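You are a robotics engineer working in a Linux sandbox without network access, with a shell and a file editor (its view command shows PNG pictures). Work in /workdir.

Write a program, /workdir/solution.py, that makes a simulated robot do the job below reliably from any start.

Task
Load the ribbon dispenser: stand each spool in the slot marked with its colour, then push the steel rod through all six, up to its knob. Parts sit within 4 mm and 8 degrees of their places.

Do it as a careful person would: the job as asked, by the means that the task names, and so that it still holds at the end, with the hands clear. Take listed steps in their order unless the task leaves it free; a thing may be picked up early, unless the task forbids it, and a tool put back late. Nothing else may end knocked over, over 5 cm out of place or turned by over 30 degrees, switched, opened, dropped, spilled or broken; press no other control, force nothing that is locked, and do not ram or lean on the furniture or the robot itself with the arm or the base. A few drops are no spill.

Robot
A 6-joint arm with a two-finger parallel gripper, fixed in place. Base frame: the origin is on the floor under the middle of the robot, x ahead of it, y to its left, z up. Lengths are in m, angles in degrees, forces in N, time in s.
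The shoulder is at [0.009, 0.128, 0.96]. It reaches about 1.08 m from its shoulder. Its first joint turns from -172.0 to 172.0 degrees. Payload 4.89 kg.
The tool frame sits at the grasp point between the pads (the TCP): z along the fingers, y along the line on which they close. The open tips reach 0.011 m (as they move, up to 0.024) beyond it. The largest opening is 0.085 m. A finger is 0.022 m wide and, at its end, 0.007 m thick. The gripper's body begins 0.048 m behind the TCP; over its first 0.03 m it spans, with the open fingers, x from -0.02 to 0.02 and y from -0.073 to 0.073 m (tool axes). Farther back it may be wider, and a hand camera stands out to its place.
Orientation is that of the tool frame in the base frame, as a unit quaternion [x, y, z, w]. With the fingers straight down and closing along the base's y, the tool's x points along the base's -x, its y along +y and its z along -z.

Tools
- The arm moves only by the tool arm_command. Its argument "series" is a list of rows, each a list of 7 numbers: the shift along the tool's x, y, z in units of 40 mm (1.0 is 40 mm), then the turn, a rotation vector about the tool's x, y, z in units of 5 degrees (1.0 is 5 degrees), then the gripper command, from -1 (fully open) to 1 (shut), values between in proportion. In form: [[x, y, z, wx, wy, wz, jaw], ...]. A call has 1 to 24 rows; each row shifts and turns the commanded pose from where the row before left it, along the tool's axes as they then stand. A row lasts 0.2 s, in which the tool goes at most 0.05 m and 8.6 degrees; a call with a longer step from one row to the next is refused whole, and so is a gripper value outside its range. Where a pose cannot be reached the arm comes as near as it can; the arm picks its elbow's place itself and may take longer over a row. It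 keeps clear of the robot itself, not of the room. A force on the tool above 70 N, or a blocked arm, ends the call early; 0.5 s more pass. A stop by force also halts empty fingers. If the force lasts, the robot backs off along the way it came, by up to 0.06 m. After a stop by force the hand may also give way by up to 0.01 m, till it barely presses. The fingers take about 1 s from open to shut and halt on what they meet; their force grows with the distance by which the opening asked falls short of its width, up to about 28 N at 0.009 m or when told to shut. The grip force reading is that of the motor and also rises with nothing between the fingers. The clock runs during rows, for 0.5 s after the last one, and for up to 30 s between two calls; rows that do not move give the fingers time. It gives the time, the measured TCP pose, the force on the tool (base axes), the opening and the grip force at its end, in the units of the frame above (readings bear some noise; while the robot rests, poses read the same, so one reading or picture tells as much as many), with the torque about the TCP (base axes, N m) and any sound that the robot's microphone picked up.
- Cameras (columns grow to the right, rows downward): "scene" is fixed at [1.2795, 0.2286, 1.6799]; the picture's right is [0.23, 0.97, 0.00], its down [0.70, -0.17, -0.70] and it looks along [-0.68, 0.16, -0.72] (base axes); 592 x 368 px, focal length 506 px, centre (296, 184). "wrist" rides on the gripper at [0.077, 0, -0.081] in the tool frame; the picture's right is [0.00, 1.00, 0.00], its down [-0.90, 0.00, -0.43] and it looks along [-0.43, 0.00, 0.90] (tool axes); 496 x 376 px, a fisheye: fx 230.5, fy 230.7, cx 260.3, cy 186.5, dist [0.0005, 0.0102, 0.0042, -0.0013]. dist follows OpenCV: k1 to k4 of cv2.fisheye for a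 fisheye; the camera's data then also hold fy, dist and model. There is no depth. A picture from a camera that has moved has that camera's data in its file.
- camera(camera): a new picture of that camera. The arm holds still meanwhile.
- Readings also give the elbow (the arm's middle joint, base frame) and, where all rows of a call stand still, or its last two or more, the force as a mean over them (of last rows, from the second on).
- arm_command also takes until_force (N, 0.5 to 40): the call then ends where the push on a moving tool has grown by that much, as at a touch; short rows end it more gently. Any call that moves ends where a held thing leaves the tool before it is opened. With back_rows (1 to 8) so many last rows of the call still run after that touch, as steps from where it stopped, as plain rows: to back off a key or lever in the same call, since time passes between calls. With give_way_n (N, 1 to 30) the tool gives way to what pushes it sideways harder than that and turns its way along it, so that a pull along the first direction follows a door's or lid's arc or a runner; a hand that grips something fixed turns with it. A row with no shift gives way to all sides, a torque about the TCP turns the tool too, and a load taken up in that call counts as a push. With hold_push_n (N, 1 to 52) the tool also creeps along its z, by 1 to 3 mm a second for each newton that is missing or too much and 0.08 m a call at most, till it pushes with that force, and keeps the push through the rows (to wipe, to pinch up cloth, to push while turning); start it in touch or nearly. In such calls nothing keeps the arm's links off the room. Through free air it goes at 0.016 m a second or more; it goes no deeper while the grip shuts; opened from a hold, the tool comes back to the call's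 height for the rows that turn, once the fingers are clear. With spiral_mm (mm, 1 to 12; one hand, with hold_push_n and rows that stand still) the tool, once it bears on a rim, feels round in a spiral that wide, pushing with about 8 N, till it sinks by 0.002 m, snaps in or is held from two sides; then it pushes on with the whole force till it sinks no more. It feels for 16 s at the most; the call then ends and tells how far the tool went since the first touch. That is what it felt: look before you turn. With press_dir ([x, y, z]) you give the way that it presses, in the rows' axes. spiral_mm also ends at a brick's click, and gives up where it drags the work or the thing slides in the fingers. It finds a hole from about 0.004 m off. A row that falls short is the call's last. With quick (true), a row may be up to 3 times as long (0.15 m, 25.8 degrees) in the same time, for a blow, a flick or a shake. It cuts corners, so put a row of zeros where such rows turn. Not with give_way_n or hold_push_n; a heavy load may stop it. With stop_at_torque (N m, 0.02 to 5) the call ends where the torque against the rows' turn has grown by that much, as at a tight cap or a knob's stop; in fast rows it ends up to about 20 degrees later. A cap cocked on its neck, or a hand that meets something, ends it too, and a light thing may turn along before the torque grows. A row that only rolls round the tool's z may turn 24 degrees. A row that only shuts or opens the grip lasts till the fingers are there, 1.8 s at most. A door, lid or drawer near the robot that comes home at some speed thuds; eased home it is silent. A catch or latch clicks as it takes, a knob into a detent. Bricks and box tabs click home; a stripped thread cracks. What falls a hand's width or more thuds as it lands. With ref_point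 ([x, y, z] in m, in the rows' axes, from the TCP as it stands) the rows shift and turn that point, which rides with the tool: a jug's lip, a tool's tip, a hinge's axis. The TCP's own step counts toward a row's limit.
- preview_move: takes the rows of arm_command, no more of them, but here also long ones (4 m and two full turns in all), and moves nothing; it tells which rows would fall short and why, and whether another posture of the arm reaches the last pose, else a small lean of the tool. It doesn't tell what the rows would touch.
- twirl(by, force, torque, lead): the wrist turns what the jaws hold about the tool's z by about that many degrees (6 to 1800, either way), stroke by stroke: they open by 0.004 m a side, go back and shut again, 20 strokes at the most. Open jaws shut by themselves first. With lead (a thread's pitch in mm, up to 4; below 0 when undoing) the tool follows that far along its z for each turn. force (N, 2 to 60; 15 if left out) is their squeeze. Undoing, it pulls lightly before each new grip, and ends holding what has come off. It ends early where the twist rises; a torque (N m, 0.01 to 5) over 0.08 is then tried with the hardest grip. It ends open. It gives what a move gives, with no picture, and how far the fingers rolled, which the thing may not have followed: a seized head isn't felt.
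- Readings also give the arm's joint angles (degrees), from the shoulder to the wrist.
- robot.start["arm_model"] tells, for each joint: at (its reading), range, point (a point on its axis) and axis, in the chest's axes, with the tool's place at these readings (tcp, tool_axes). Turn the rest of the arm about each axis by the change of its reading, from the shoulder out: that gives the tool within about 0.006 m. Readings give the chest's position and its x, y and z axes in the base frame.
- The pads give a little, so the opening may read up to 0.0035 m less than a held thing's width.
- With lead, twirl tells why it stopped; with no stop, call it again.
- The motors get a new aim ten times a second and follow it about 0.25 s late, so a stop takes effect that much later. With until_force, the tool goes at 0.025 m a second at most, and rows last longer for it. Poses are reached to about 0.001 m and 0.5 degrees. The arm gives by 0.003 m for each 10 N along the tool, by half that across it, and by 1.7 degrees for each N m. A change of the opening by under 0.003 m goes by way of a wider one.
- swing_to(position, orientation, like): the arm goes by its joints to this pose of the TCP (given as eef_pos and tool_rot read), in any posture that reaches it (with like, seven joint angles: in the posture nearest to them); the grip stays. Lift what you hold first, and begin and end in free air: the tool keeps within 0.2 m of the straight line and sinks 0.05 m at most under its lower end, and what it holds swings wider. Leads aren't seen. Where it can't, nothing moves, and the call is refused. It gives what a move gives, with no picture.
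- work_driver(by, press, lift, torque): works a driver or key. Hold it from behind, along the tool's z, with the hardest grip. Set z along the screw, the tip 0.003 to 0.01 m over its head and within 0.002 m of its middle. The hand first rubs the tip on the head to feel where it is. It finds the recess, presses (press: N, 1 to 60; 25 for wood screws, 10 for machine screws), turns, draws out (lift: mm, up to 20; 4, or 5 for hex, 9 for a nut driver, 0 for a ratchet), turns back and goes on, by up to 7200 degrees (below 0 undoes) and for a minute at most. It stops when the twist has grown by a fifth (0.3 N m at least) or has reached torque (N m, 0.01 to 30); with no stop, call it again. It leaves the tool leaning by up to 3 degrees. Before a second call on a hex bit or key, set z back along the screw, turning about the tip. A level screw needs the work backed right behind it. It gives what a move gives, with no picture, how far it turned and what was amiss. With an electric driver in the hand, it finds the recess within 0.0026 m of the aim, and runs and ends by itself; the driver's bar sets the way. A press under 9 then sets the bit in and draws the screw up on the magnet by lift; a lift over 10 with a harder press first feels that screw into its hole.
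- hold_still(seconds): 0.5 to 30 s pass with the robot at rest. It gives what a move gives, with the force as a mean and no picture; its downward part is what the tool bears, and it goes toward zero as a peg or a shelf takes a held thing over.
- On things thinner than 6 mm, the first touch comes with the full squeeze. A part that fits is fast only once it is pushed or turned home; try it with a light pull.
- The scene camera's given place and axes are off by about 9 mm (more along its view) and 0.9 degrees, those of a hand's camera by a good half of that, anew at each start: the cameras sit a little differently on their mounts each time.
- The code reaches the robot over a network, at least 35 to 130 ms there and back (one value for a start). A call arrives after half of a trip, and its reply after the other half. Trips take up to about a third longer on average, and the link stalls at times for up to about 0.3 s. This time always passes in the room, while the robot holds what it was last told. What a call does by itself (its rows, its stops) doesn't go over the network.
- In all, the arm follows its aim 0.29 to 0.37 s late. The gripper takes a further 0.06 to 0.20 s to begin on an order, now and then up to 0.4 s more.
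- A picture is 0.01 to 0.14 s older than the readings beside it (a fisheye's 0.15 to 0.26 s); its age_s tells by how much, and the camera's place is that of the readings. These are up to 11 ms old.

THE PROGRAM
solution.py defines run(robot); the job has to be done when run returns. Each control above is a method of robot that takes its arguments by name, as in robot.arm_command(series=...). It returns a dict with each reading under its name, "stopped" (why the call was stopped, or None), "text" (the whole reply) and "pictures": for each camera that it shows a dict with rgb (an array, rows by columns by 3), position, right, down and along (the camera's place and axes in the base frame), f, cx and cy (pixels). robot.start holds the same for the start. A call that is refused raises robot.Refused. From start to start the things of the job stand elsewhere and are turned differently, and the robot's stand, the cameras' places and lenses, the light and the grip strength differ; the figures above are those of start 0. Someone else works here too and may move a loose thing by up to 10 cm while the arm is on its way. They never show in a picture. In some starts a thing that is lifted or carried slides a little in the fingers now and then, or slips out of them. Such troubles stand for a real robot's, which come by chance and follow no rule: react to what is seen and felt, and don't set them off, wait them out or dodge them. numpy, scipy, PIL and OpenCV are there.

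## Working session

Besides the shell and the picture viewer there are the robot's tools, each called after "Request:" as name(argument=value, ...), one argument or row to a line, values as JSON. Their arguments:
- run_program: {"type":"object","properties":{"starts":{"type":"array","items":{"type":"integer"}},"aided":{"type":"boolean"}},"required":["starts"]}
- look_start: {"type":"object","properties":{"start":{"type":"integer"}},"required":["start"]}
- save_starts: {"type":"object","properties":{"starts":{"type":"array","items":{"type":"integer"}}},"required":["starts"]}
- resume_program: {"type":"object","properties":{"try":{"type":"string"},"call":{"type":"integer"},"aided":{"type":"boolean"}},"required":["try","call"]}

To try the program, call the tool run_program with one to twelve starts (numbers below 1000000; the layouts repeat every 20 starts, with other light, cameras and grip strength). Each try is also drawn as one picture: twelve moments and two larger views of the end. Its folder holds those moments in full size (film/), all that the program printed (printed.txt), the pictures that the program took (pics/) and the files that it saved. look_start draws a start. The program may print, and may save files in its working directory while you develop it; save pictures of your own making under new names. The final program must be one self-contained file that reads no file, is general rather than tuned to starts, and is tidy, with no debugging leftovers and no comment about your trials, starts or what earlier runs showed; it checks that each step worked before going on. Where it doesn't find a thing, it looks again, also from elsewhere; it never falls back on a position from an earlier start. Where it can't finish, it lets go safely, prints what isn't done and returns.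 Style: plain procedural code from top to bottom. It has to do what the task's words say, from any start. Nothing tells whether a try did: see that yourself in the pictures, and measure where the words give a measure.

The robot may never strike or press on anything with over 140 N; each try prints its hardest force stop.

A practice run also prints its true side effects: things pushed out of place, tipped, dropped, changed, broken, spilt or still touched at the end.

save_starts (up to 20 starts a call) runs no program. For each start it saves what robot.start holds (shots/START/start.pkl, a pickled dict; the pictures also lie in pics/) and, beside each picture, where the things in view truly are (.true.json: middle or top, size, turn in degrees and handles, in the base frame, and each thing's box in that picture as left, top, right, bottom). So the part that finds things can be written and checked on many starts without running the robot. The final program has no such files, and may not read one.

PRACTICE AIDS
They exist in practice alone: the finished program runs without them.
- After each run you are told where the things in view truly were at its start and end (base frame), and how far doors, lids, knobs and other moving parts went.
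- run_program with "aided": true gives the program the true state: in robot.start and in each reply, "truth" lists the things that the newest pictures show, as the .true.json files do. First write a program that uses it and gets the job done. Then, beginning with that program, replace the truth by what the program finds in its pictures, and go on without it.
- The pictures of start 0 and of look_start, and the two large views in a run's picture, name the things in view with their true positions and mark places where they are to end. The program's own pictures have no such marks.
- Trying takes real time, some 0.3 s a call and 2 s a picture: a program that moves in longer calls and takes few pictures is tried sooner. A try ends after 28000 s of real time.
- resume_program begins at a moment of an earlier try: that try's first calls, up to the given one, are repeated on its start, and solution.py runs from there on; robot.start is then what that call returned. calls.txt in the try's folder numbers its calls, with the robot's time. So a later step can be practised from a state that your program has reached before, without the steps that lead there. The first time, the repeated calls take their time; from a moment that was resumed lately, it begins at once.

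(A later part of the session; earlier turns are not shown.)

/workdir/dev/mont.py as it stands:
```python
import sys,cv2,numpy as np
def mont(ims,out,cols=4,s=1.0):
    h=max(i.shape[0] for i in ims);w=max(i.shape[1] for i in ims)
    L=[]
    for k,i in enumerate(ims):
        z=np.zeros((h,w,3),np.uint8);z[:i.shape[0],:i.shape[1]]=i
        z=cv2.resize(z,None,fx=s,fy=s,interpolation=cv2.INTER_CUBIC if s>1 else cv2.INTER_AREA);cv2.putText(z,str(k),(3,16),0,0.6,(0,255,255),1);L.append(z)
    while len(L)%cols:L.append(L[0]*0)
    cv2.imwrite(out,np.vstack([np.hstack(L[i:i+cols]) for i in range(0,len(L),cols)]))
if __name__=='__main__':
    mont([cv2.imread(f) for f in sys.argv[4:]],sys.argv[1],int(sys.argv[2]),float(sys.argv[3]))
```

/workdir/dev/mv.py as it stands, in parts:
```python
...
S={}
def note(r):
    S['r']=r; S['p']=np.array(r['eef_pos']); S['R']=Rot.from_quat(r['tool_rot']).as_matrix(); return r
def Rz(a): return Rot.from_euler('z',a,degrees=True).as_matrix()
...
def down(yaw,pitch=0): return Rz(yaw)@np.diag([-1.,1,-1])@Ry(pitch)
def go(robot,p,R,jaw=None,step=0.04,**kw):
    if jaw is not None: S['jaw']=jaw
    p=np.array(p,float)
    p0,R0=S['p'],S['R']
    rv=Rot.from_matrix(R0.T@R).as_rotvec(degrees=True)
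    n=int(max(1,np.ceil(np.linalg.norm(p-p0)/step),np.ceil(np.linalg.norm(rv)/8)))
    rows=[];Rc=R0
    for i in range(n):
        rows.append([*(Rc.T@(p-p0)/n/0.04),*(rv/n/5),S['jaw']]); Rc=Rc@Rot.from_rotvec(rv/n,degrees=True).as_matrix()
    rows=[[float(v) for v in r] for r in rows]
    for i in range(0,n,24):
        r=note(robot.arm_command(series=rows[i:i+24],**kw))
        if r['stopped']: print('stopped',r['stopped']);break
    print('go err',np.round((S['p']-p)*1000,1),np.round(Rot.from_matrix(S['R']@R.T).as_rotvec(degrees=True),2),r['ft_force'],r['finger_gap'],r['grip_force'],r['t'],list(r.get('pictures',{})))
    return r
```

View /tmp/v.png

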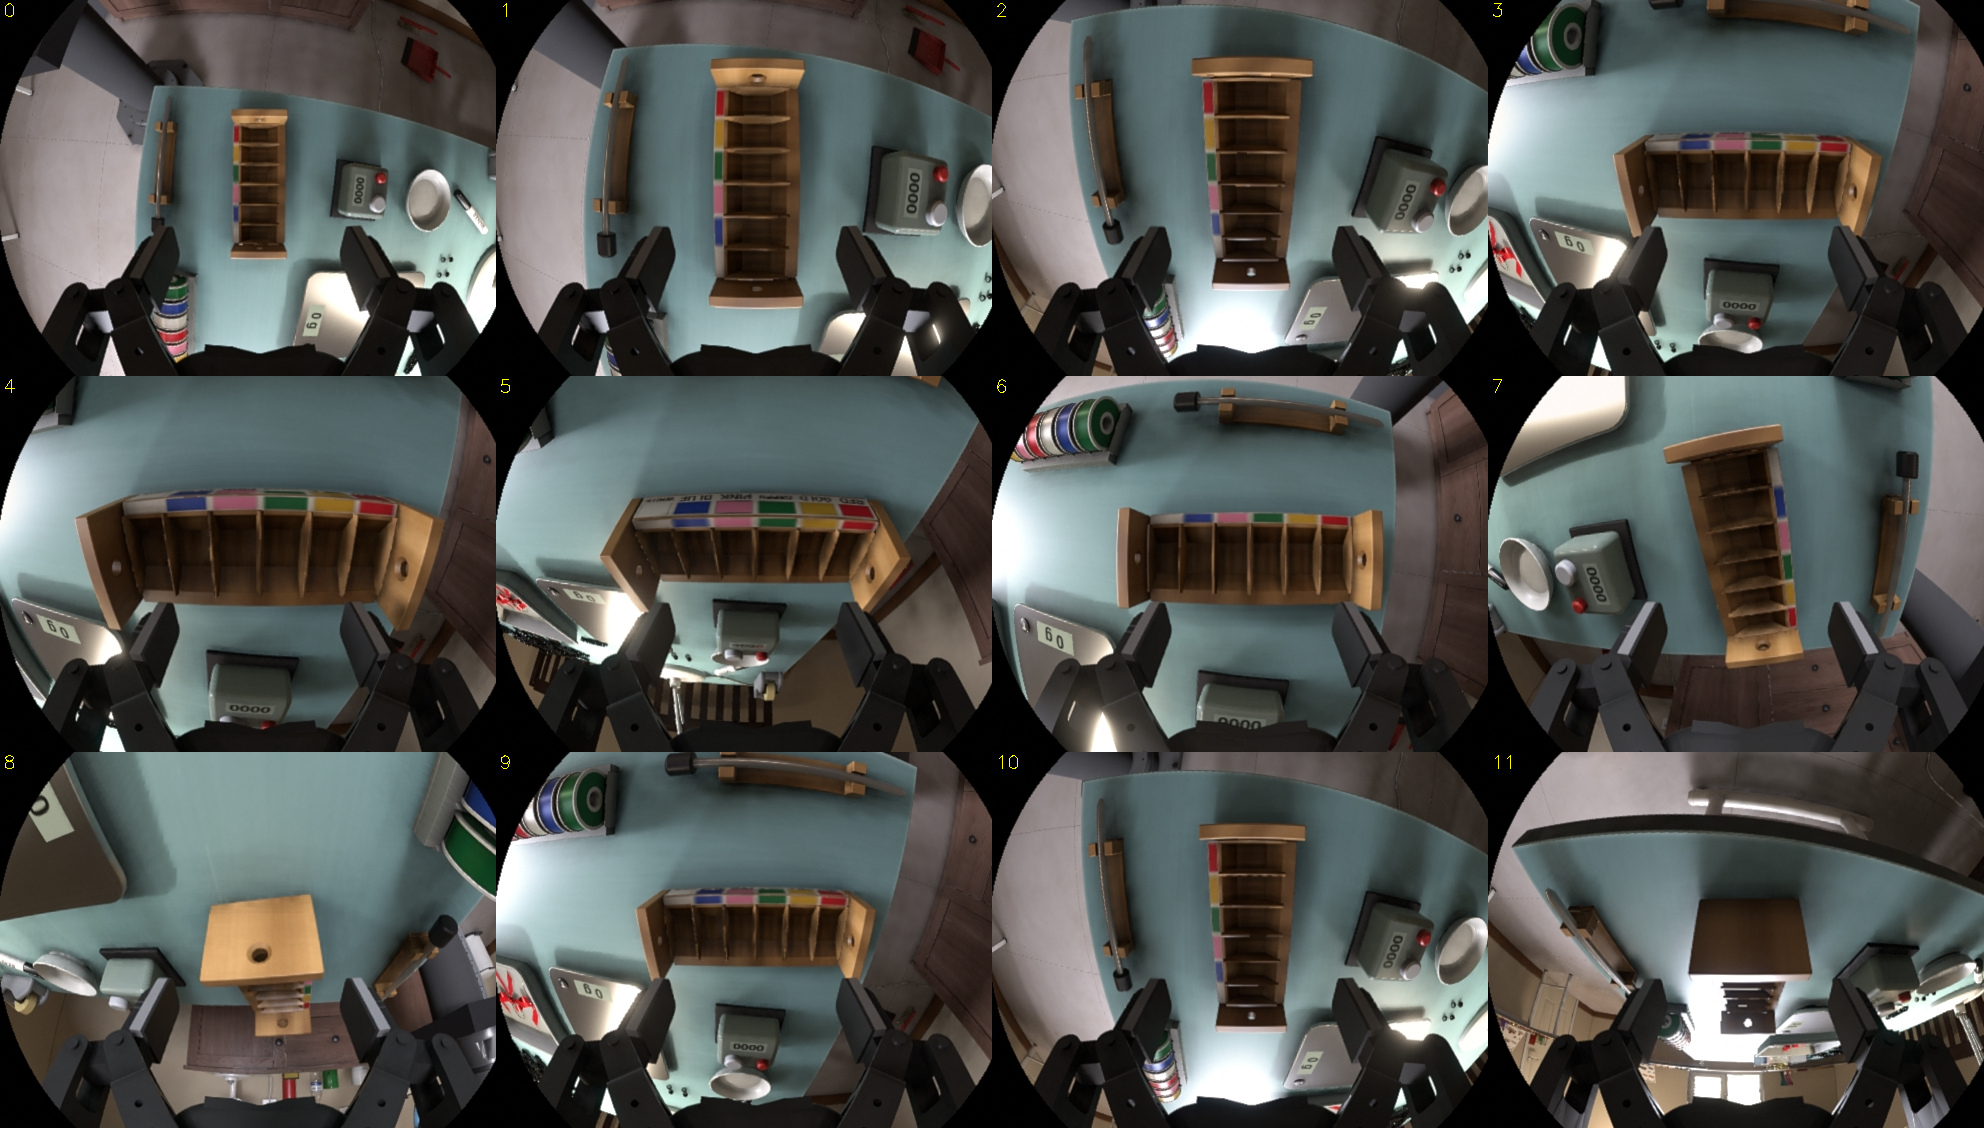

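View /tmp/v2.png

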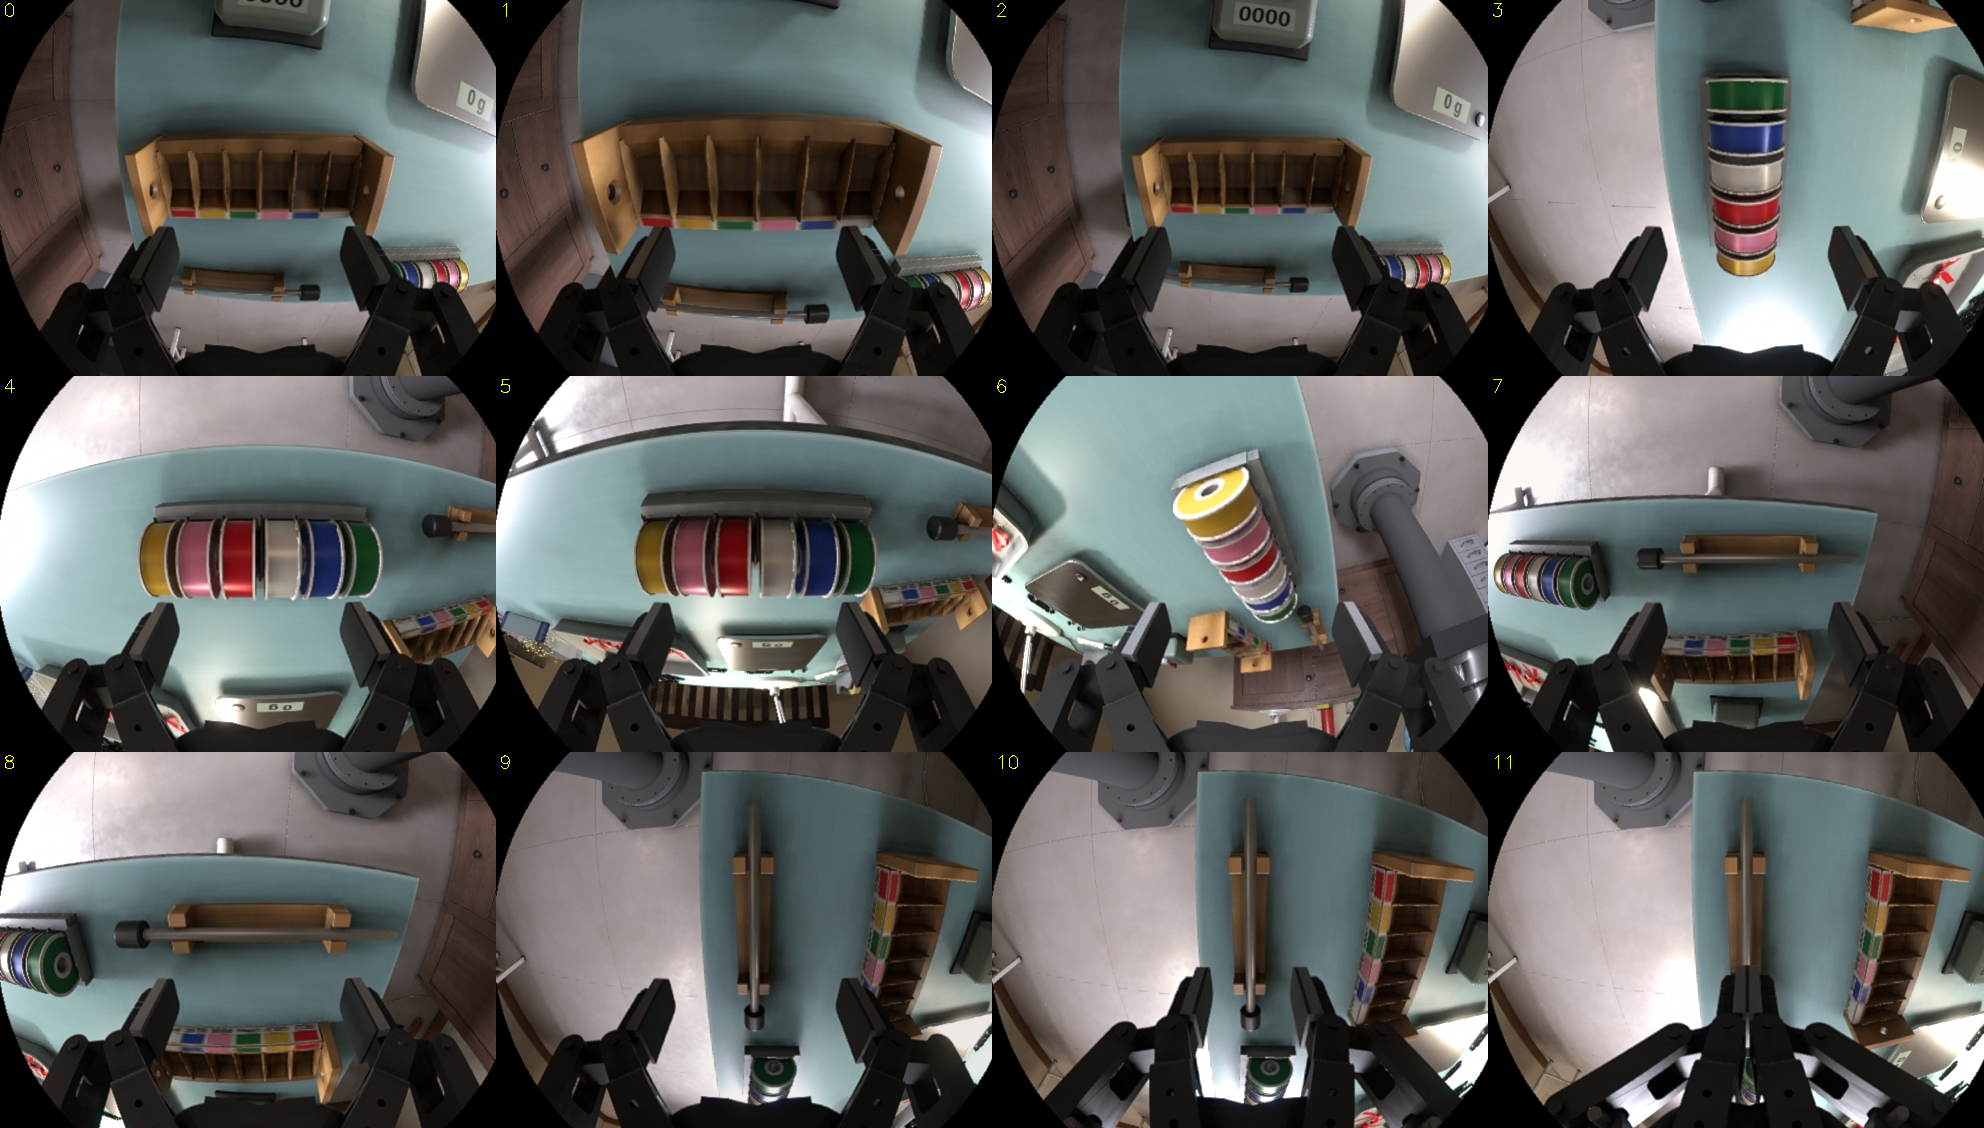

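```bash
cd /workdir; cat > dev/geo.py <<'E'
import numpy as np, cv2, pickle
from scipy.spatial.transform import Rotation as Rot
from scipy.optimize import least_squares
def Rz(a): return Rot.from_euler('z',a,degrees=True).as_matrix()
def pose(pic,he):
    A=np.array([pic['right'],pic['down'],pic['along']]).T
    if 'dist' not in pic: return np.array(pic['position']),A
    return pic['position']+A@he[:3], A@Rot.from_rotvec(he[3:6]).as_matrix()
def project(pic,P,he):
    o,A=pose(pic,he); c=(P-o)@A
    if 'dist' not in pic: return np.stack([pic['cx']+pic['f']*c[...,0]/c[...,2],pic['cy']+pic['f']*c[...,1]/c[...,2]],-1)
    r=np.hypot(c[...,0],c[...,1])+1e-12; th=np.arctan2(r,c[...,2]); k=pic['dist'];t2=th*th
    e=np.r_[he[6:],0,0,0,0]
    s=th*(1+t2*(k[0]+e[3]+t2*(k[1]+t2*(k[2]+t2*k[3]))))/r*(1+e[0])
    return np.stack([pic['cx']+e[1]+pic['f']*s*c[...,0],pic['cy']+e[2]+pic['fy']*s*c[...,1]],-1)
def ortho(pic,he,o,u,v,ur,vr,res):
    a=np.arange(ur[0],ur[1],res);b=np.arange(vr[1],vr[0],-res)
    P=np.array(o)+a[None,:,None]*np.array(u)+b[:,None,None]*np.array(v)
    q=project(pic,P,he).astype(np.float32)
    return cv2.remap(pic['rgb'],q[...,0],q[...,1],cv2.INTER_CUBIC)
def grid(im,ur,vr,res,g=1):
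    im=np.ascontiguousarray((255*(im/255.)**g).astype(np.uint8)[...,::-1])
    for a in np.arange(np.ceil(ur[0]*100),ur[1]*100):
        x=int(round((a/100-ur[0])/res)); cv2.putText(im,str(int(a*10)),(x-8,10),0,0.35,(0,255,255))
        for b in np.arange(np.ceil(vr[0]*100),vr[1]*100):
            y=int(round((vr[1]-b/100)/res)); cv2.drawMarker(im,(x,y),(0,255,255),cv2.MARKER_CROSS,4)
            cv2.putText(im,str(int(b*10)),(0,y+3),0,0.35,(0,255,255))
    return im
E
cat > /tmp/b.py <<'E'
import sys; sys.path.insert(0,'dev')
from geo import *
from mont import mont
log=pickle.load(open('runs/003_start15/log.pkl','rb'))
pics=[l[1]['pictures']['wrist'] for l in log]
for l,p in list(zip(log,pics))[:6]:
    R=Rot.from_quat(l[0]['tool_rot']).as_matrix(); print(R.T@(p['position']-l[0]['eef_pos']),R.T@p['along'],p['age_s'])
def edges(g):
    xo,xi,w,h=g
    E=[]
    for s in(-1,1):
        for x in(xo,xi): E.append(([s*x,-w,h],[s*x,w,h],10))
        for y in(-w,w): E.append(([s*xi,y,h],[s*xo,y,h],3))
    P=[];D=[]
    for a,b,n in E:
        a=np.array(a);b=np.array(b)
        for t in np.linspace(.2,.8,n):P.append(a+(b-a)*t);D.append((b-a)/np.linalg.norm(b-a))
    return np.array(P),np.array(D)
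x=np.r_[np.zeros(10),.337,.536,.705,7,.09,.08,.034,.056]
sig=np.r_[[.005]*3,[.01]*3,.01,1,1,.01,1,1,1,100,.001,.01,.001,.0001]
x0=x.copy()
def world(x):
    P,D=edges(x[14:]);R=Rz(x[13]);return P@R.T+x[10:13],D@R.T
for rng in(7,5,4,3,2,2):
    obs=[]
    for pic in pics[:15]:
        P,D=world(x);q=project(pic,P,x[:10]);t=project(pic,P+D*1e-4,x[:10])-q;t/=np.linalg.norm(t,axis=1)[:,None];n=t[:,::-1]*[1,-1]
        s=np.arange(-rng-.5,rng+.6,.25);m=(q[:,None]+s[None,:,None]*n[:,None]).astype(np.float32)
        im=cv2.GaussianBlur(pic['rgb'].astype(np.float32),(0,0),.7)
        pr=cv2.remap(im,m[...,0],m[...,1],cv2.INTER_CUBIC);gr=np.linalg.norm(pr[:,4:]-pr[:,:-4],axis=2);k=gr.argmax(1)
        ok=(gr.max(1)>8)&(k>0)&(k<gr.shape[1]-1)
        obs.append((pic,q+s[2:-2][k][:,None]*n,n,ok))
    def f(z):
        x=x0+z*sig;P,D=world(x)
        return np.concatenate([((project(p,P,x[:10])-q)*n).sum(1)[ok] for p,q,n,ok in obs]+[z*.5])
    r=least_squares(f,(x-x0)/sig,loss='cauchy',f_scale=rng/5,x_scale='jac');x=x0+r.x*sig
    print(np.median(abs(r.fun)),len(r.fun),np.round(x,4).tolist())
pickle.dump(x,open('/tmp/x15.pkl','wb'))
he=x[:10];R=Rz(x[13]);o=x[10:13]
X,Y,Z=R.T
res=.0002
def O(i,off,u,v,ur,vr): return grid(ortho(pics[i],he,o+R@off,u,v,ur,vr,res),ur,vr,res,.7)
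a=[O(6,[0,0,.022],X,Y,(-.1,.1),(-.04,.04)),O(1,[0,0,.022],X,Y,(-.1,.1),(-.04,.04)),O(4,[0,0,.022],X,Y,(-.1,.1),(-.04,.04)),O(13,[0,0,.022],X,Y,(-.1,.1),(-.04,.04)),O(5,[0,-.034,0],X,Z,(-.1,.1),(-.01,.07)),
np.hstack([O(8,[.09,0,0],Y,Z,(-.05,.05),(-.01,.07)),O(13,[-.08,0,0],Y,Z,(-.05,.05),(-.01,.07))])]
mont(a,'/tmp/v.png',2)
E
python /tmp/b.py
```

```text
[ 0.0766592   0.00096796 -0.08142751] [-4.31677172e-01  3.97584829e-04  9.02082918e-01] 0.197
[ 0.07685021  0.00087089 -0.081465  ] [-0.4318604   0.00090365  0.90200175] 0.183
[ 0.07595101  0.00102116 -0.08190739] [-4.30806710e-01  7.36006866e-04  9.02455848e-01] 0.182
[ 0.07612712 -0.00016325 -0.08148536] [-0.43281005  0.00149782  0.90148156] 0.189
[ 0.07625211 -0.0004279  -0.08129977] [-4.30800545e-01  6.85485856e-04  9.02332023e-01] 0.197
[ 7.61233744e-02 -9.25045704e-05 -8.10103285e-02] [-4.30843816e-01  7.44789762e-04  9.02399945e-01] 0.203
0.5618340182261675 673 [0.0006, -0.0003, 0.0024, 0.0463, -0.003, 0.0049, 0.0031, -0.6175, -13.7908, 0.0279, 0.3373, 0.5368, 0.7044, 6.4116, 0.0894, 0.0814, 0.0338, 0.056]
0.29567268324908635 750 [0.0003, 0.0009, 0.004, 0.0376, -0.0011, 0.0058, -0.003, -0.7524, -10.9492, 0.0188, 0.3374, 0.5371, 0.7051, 6.3787, 0.0895, 0.0813, 0.0339, 0.056]
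0.2565092059104621 742 [0.0004, 0.0012, 0.004, 0.0326, -0.0004, 0.0063, -0.0037, -0.4594, -9.4702, 0.0179, 0.3374, 0.537, 0.7052, 6.3283, 0.0896, 0.0814, 0.0339, 0.056]
0.25446851569903567 753 [0.0005, 0.0012, 0.0035, 0.0298, 0.0002, 0.0057, -0.0045, -0.1772, -8.8485, 0.021, 0.3374, 0.537, 0.7054, 6.3392, 0.0897, 0.0815, 0.034, 0.056]
0.2502696007066241 760 [0.0006, 0.0013, 0.0039, 0.028, 0.0006, 0.0044, -0.0073, -0.0034, -8.3098, 0.0175, 0.3374, 0.537, 0.7054, 6.4132, 0.0898, 0.0816, 0.0341, 0.056]
0.2580513724383702 762 [0.0005, 0.0013, 0.0041, 0.0273, 0.0006, 0.0057, -0.0032, -0.1267, -8.1405, 0.0169, 0.3374, 0.537, 0.7051, 6.3358, 0.0895, 0.0813, 0.0339, 0.056]
```

View /tmp/v.png

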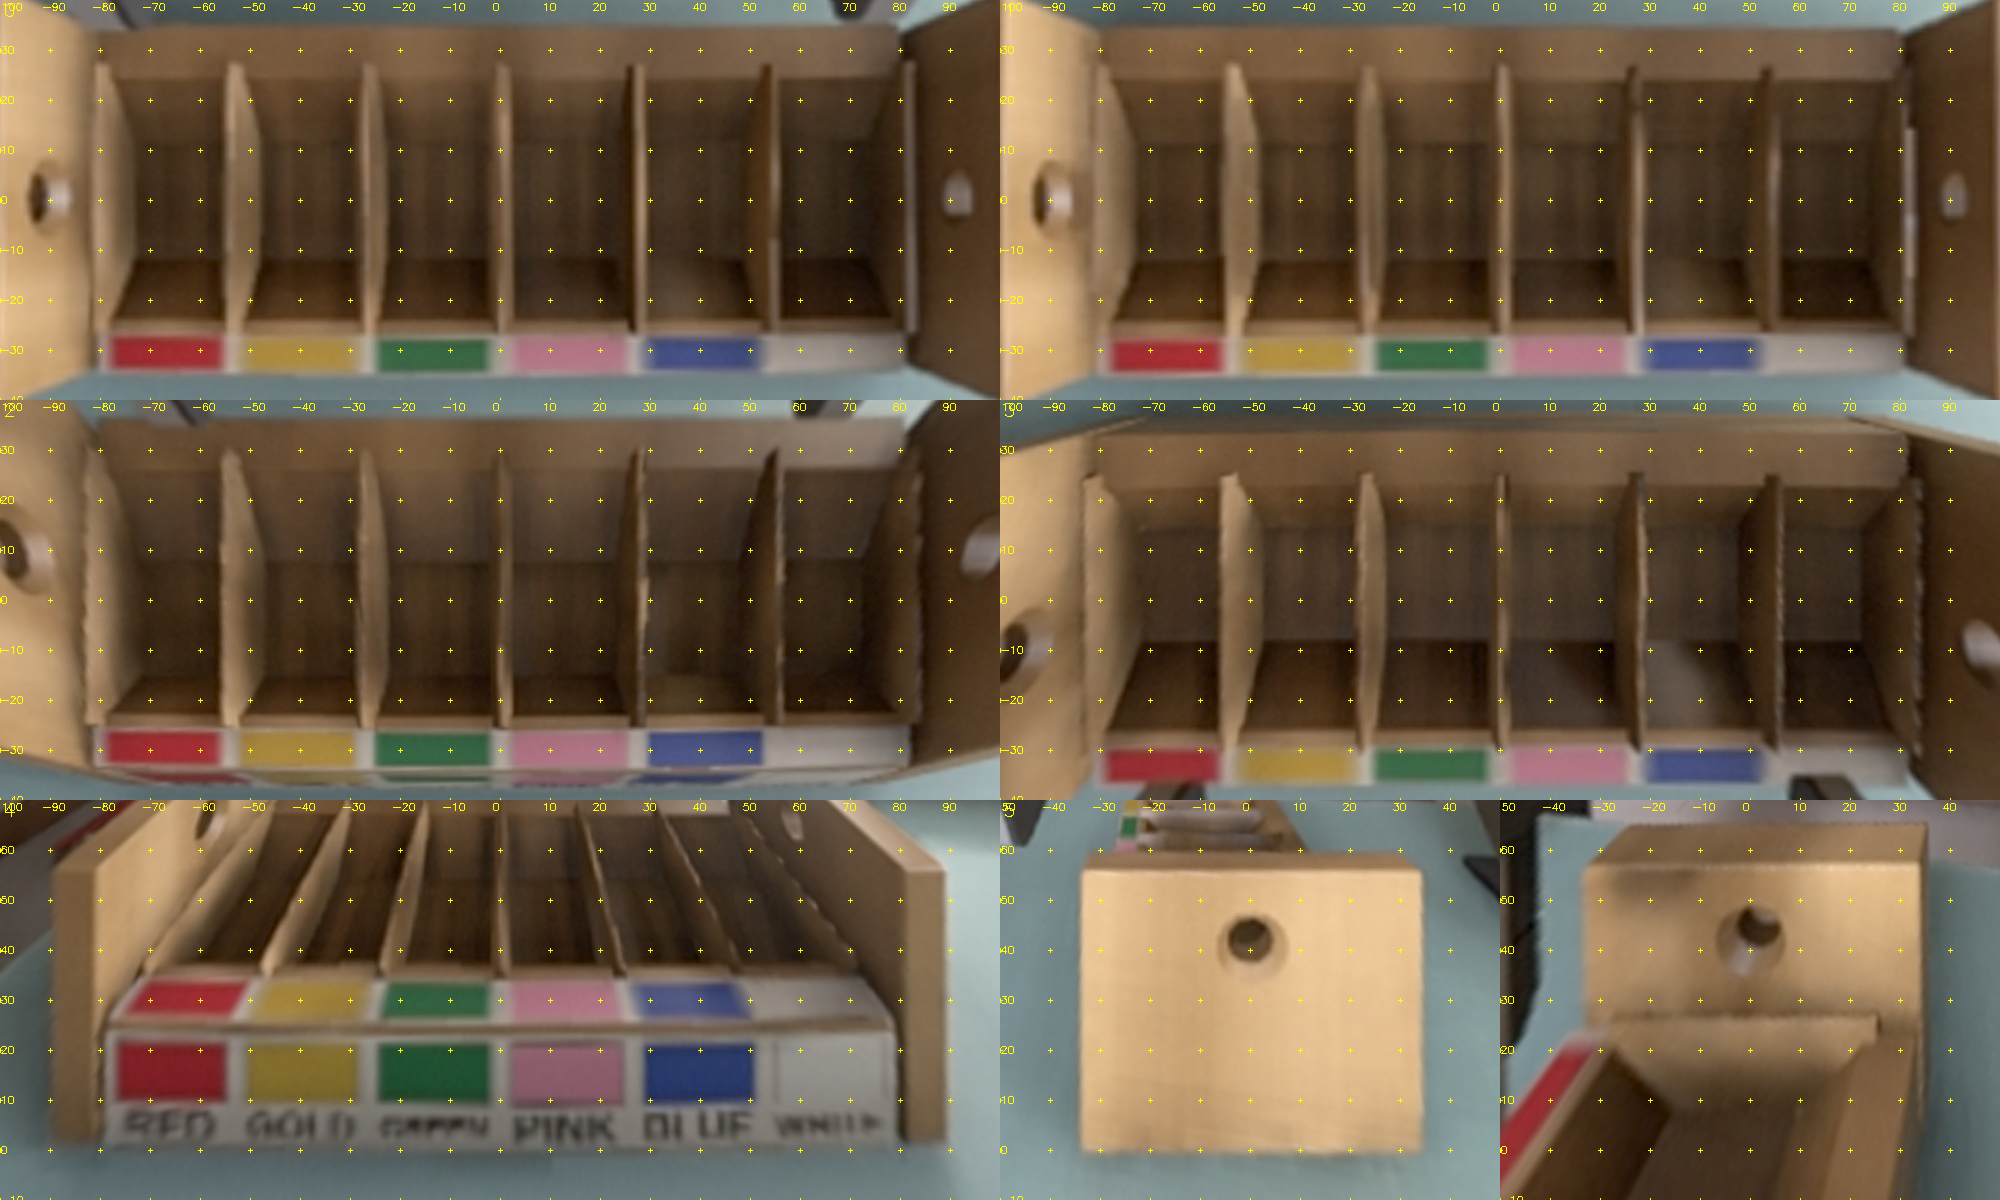

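```bash
cd /workdir; sed -i 's/^def go(robot,p,R,jaw=None,step=0.04,\*\*kw):/def go(robot,p,R,jaw=None,step=0.04,still=2,**kw):/; s/^    rows=\[\[float(v) for v in r\] for r in rows\]/    rows=[[float(v) for v in r] for r in rows]+[[0,0,0,0,0,0,S["jaw"]]]*still; n=len(rows)/' dev/mv.py
cat dev/mv.py > solution.py; cat >> solution.py <<'E'
def run(robot):
    note(robot.start); S['jaw']=-1
    T={t['name']:t for t in robot.start['truth']}
    log=[]
    def shot(tag,show=None,cam='wrist'):
        r=robot.camera(camera=cam); log.append((S['r'],r,tag))
        for t in r['truth']:
            o=T.get(t['name'])
            if t['name']==show: print(tag,t['name'],t['centre'],t['yaw'],t['tilt'],'in tool',np.round(S['R'].T@(t['centre']-S['p'])*1000,1))
            elif o and (np.linalg.norm(np.subtract(o['centre'],t['centre']))>0.0015): print('MOVED',tag,o,t)
            T[t['name']]=t
    def jaw(j):
        S['jaw']=j; r=note(robot.arm_command(series=[[0,0,0,0,0,0,j]])); print('jaw',r['finger_gap'],r['grip_force'],r.get('mean force'),r['eef_pos'])
    J=lambda g:1-2*g/0.085
    def view(c,yaw,pitch,dist,tag):
        R=down(yaw,pitch); al=R@np.array([-.43,0,.903]); cam=c-al*dist
        go(robot,cam-R@np.array([.077,0,-.081]),R); shot(tag)
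    w=lambda a:(a+90)%180-90
    d=T['ribbon dispenser']; c=np.array(d['centre']); y=w(d['yaw'])
    up=np.array([0,0,1.])
    try:
        view(np.array([.46,.53,.73]),90,25,0.36,'over')
        view(c,y+90,25,0.18,'cal')
        view(c,y+150,0,0.18,'cal')
        view(c,y+90,-10,0.16,'cal')
        view(c,y,25,0.18,'cal')
        view(c,y-30,0,0.16,'cal')
        view(c+Rz(y)@[.05,0,0],y,0,0.22,'cal')
        for k,n in enumerate(['red','gold','green','pink','blue','white']):
            n+=' spool'
            s=T[n]; go(robot,s['centre']+up*.09,down(w(s['yaw']+90)),J(.072)); shot('prepick',n)
            s=T[n]; R=down(w(s['yaw']+90)); go(robot,s['centre']+up*.06,R,still=0); go(robot,s['centre']+up*.011,R,step=.02); jaw(1); shot('grasp',n)
            go(robot,s['centre']+up*.10,R,step=.025,still=0)
            d=T['ribbon dispenser']; R=down(w(d['yaw'])); p=d['centre']+Rz(d['yaw'])@[(k-2.5)*.0265,0,0.012]
            go(robot,p+up*.09,R); shot('preplace',n)
            if S['r']['finger_gap']<.04: print('LOST',S['r']['text']); shot('lost',n,'scene'); continue
            d=T['ribbon dispenser']; R=down(w(d['yaw'])); p=d['centre']+Rz(d['yaw'])@[(k-2.5)*.0265,0,0.012]
            go(robot,p+up*.06,R); go(robot,p+up*.008,R,step=.01,until_force=4); shot('placed',n); jaw(J(.068)); go(robot,p+up*.09,R); shot('left',n)
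        n='steel rod'
        s=T[n]; y=w(s['yaw']+90); R=down(y); go(robot,s['centre']+up*.1+Rz(y)@[.04,0,0],R,J(.04)); shot('rod',n)
        s=T[n]; y=w(s['yaw']+90); R=down(y); p=s['centre']+Rz(y)@[.092,0,0]
        go(robot,p+up*.06,R); go(robot,p+up*.012,R,step=.02); jaw(1); shot('rodgrasp',n)
        go(robot,p+up*.11,R,step=.025); shot('rodlift',n)
        d=T['ribbon dispenser']; y=d['yaw']; y=y+360 if y<-90 else y
        if y>90: go(robot,S['p'],down(90))
        R=down(y); hole=d['centre']+Rz(y)@[.09,0,.012]; ax=Rz(y)[:,0]
        go(robot,hole+ax*.2+up*.09,R); shot('rodabove',n)
        d=T['ribbon dispenser']; y=d['yaw']; R=down(y); hole=d['centre']+Rz(y)@[.09,0,.012]; ax=Rz(y)[:,0]
        go(robot,hole+ax*.2+up*.012,R,step=.025); shot('rodfront',n); shot('rodfront',n,'scene')
        for a in (.18,.16,.12,.08,.04,.02,.0,-.01):
            r=go(robot,hole+ax*a+up*.012,R,step=.01,until_force=6); print(a,r.get('mean force'),r['torque']); shot('push',n)
            if r['stopped']: print(r['text']); break
        jaw(J(.04)); go(robot,S['p']+up*.08,R); shot('end',n)
        view(np.array(d['centre']),w(y)+90,25,0.2,'end')
        view(np.array(d['centre']),w(y),0,0.2,'end')
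        view(np.array(T['spool holder']['centre']),0,0,0.18,'end')
        view(np.array(T['spool holder']['centre']),90,0,0.14,'end')
    finally:
        pickle.dump(log,open('log.pkl','wb'))
E
```

```text
(no output)
```

Request:
run_program(
  starts=[15],
  aided=true,
)

```text
start 15: the program ran to its end; ended at 188 s after 142 calls; force stops 0; side effects: rib rod on the floor; picture: runs/004_start15/film.png
truly, at the start (base frame, m): ribbon dispenser middle [0.337, 0.536, 0.733], turned 7.0 degrees; red spool middle [0.574, 0.426, 0.736], turned -90.0 degrees; gold spool middle [0.626, 0.425, 0.736], turned -90.0 degrees; green spool middle [0.496, 0.426, 0.736], turned -90.0 degrees; pink spool middle [0.6, 0.426, 0.736], turned -90.0 degrees; blue spool middle [0.522, 0.426, 0.736], turned -90.0 degrees; white spool middle [0.548, 0.426, 0.736], turned -90.0 degrees; steel rod middle [0.324, 0.396, 0.725], turned -87.0 degrees; rod rest middle [0.323, 0.395, 0.716], turned 3.0 degrees; tally counter clear key middle [0.31, 0.692, 0.755], slid to -0.0 (shut 0.0, open 0.005); tally counter count key middle [0.344, 0.692, 0.755], slid to -0.0 (shut 0.0, open 0.005); tally counter middle [0.33, 0.68, 0.728], turned 180.0 degrees; spool holder middle [0.561, 0.425, 0.714], turned 0.0 degrees; small dish middle [0.33, 0.81, 0.718], turned 180.0 degrees
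truly, at the end (base frame, m): ribbon dispenser middle [0.33, 0.535, 0.733], turned 7.0 degrees; red spool middle [0.265, 0.528, 0.746], turned -84.0 degrees; gold spool middle [0.29, 0.531, 0.746], turned -83.0 degrees; green spool middle [0.318, 0.534, 0.746], turned -83.0 degrees; pink spool middle [0.343, 0.538, 0.746], turned -83.0 degrees; blue spool middle [0.369, 0.54, 0.746], turned -84.0 degrees; white spool middle [0.395, 0.542, 0.746], turned 97.0 degrees; steel rod middle [0.474, 0.205, 0.007], turned -128.0 degrees; spool holder middle [0.561, 0.426, 0.714], turned 0.0 degrees; kitchen scale tare button middle [0.59, 0.644, 0.724], slid to -0.0 (shut 0.0, open 0.002); rod rest middle [0.324, 0.395, 0.716], turned 6.0 degrees; kitchen scale middle [0.535, 0.73, 0.714], turned 0.0 degrees; gold elastic cord middle [0.724, 0.702, 0.71]; tally counter count key middle [0.344, 0.692, 0.755], slid to -0.0 (shut 0.0, open 0.005); tally counter middle [0.33, 0.68, 0.728], turned 180.0 degrees; ribbon bow middle [0.727, 0.735, 0.713], turned 175.0 degrees
truly, parts that move: tally counter clear key slides from 0 (shut) to 5 (open) mm: -0 at the start, -0 to -0 on the way, -0 at the end; tally counter count key slides from 0 (shut) to 5 (open) mm: -0 at the start, -0 to -0 on the way, -0 at the end; kitchen scale tare button slides from 0 (shut) to 2 (open) mm: -0 at the start, -0 to -0 on the way, -0 at the end
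6, 0.813, 0.709], [0.688, 0.731, 0.718]], 'top_z': 0.724, 'own_corners': [[0.72, 0.731, 0.716], [0.733, 0.743, 0.712], [0.772, 0.815, 0.709], [0.72, 0.731, 0.713]], 'lies_open': 1.0} {'name': 'tied ribbon', 'centre': [0.819, 0.733, 0.714], 'corners': [[0.846, 0.658, 0.709], [0.86, 0.754, 0.718], [0.779, 0.76, 0.719], [0.782, 0.669, 0.709]], 'top_z': 0.726, 'own_corners': [[0.827, 0.753, 0.716], [0.814, 0.74, 0.712], [0.782, 0.669, 0.709], [0.827, 0.753, 0.713]], 'lies_open': 1.0}
MOVED end {'name': 'ribbon bow', 'centre': [0.727, 0.735, 0.713], 'size': [0.011, 0.016, 0.009], 'yaw': 175.0, 'tilt': 0, 'foot_top_z': [0.709, 0.718]} {'name': 'ribbon bow', 'centre': [0.82, 0.749, 0.713], 'size': [0.011, 0.016, 0.009], 'yaw': -4.0, 'tilt': 0, 'foot_top_z': [0.709, 0.718]}
MOVED end {'name': 'gold elastic cord', 'centre': [0.724, 0.702, 0.71], 'corners': [[0.722, 0.677, 0.71], [0.741, 0.7, 0.71], [0.726, 0.727, 0.711], [0.707, 0.699, 0.71]], 'top_z': 0.711} {'name': 'gold elastic cord', 'centre': [0.822, 0.782, 0.71], 'corners': [[0.82, 0.757, 0.711], [0.839, 0.782, 0.71], [0.824, 0.807, 0.71], [0.806, 0.788, 0.71]], 'top_z': 0.711}
go err [-0.9 -0.6 -1.1] [-0.41  0.24  0.  ] [-0.4, -0.3, -0.2] 0.0402 0.1 187.7 []
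MOVED end {'name': 'gold elastic cord', 'centre': [0.822, 0.782, 0.71], 'corners': [[0.82, 0.757, 0.711], [0.839, 0.782, 0.71], [0.824, 0.807, 0.71], [0.806, 0.788, 0.71]], 'top_z': 0.711} {'name': 'gold elastic cord', 'centre': [0.724, 0.702, 0.71], 'corners': [[0.722, 0.677, 0.71], [0.741, 0.7, 0.71], [0.726, 0.727, 0.711], [0.707, 0.699, 0.71]], 'top_z': 0.711}
MOVED end {'name': 'ribbon bow', 'centre': [0.82, 0.749, 0.713], 'size': [0.011, 0.016, 0.009], 'yaw': -4.0, 'tilt': 0, 'foot_top_z': [0.709, 0.718]} {'name': 'ribbon bow', 'centre': [0.727, 0.735, 0.713], 'size': [0.011, 0.016, 0.009], 'yaw': 175.0, 'tilt': 0, 'foot_top_z': [0.709, 0.718]}
MOVED end {'name': 'tied ribbon', 'centre': [0.819, 0.733, 0.714], 'corners': [[0.846, 0.658, 0.709], [0.86, 0.754, 0.718], [0.779, 0.76, 0.719], [0.782, 0.669, 0.709]], 'top_z': 0.726, 'own_corners': [[0.827, 0.753, 0.716], [0.814, 0.74, 0.712], [0.782, 0.669, 0.709], [0.827, 0.753, 0.713]], 'lies_open': 1.0} {'name': 'tied ribbon', 'centre': [0.728, 0.75, 0.713], 'corners': [[0.765, 0.724, 0.718], [0.772, 0.815, 0.709], [0.696, 0.813, 0.709], [0.688, 0.731, 0.718]], 'top_z': 0.724, 'own_corners': [[0.72, 0.731, 0.716], [0.733, 0.743, 0.712], [0.772, 0.815, 0.709], [0.72, 0.731, 0.713]], 'lies_open': 1.0}
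```

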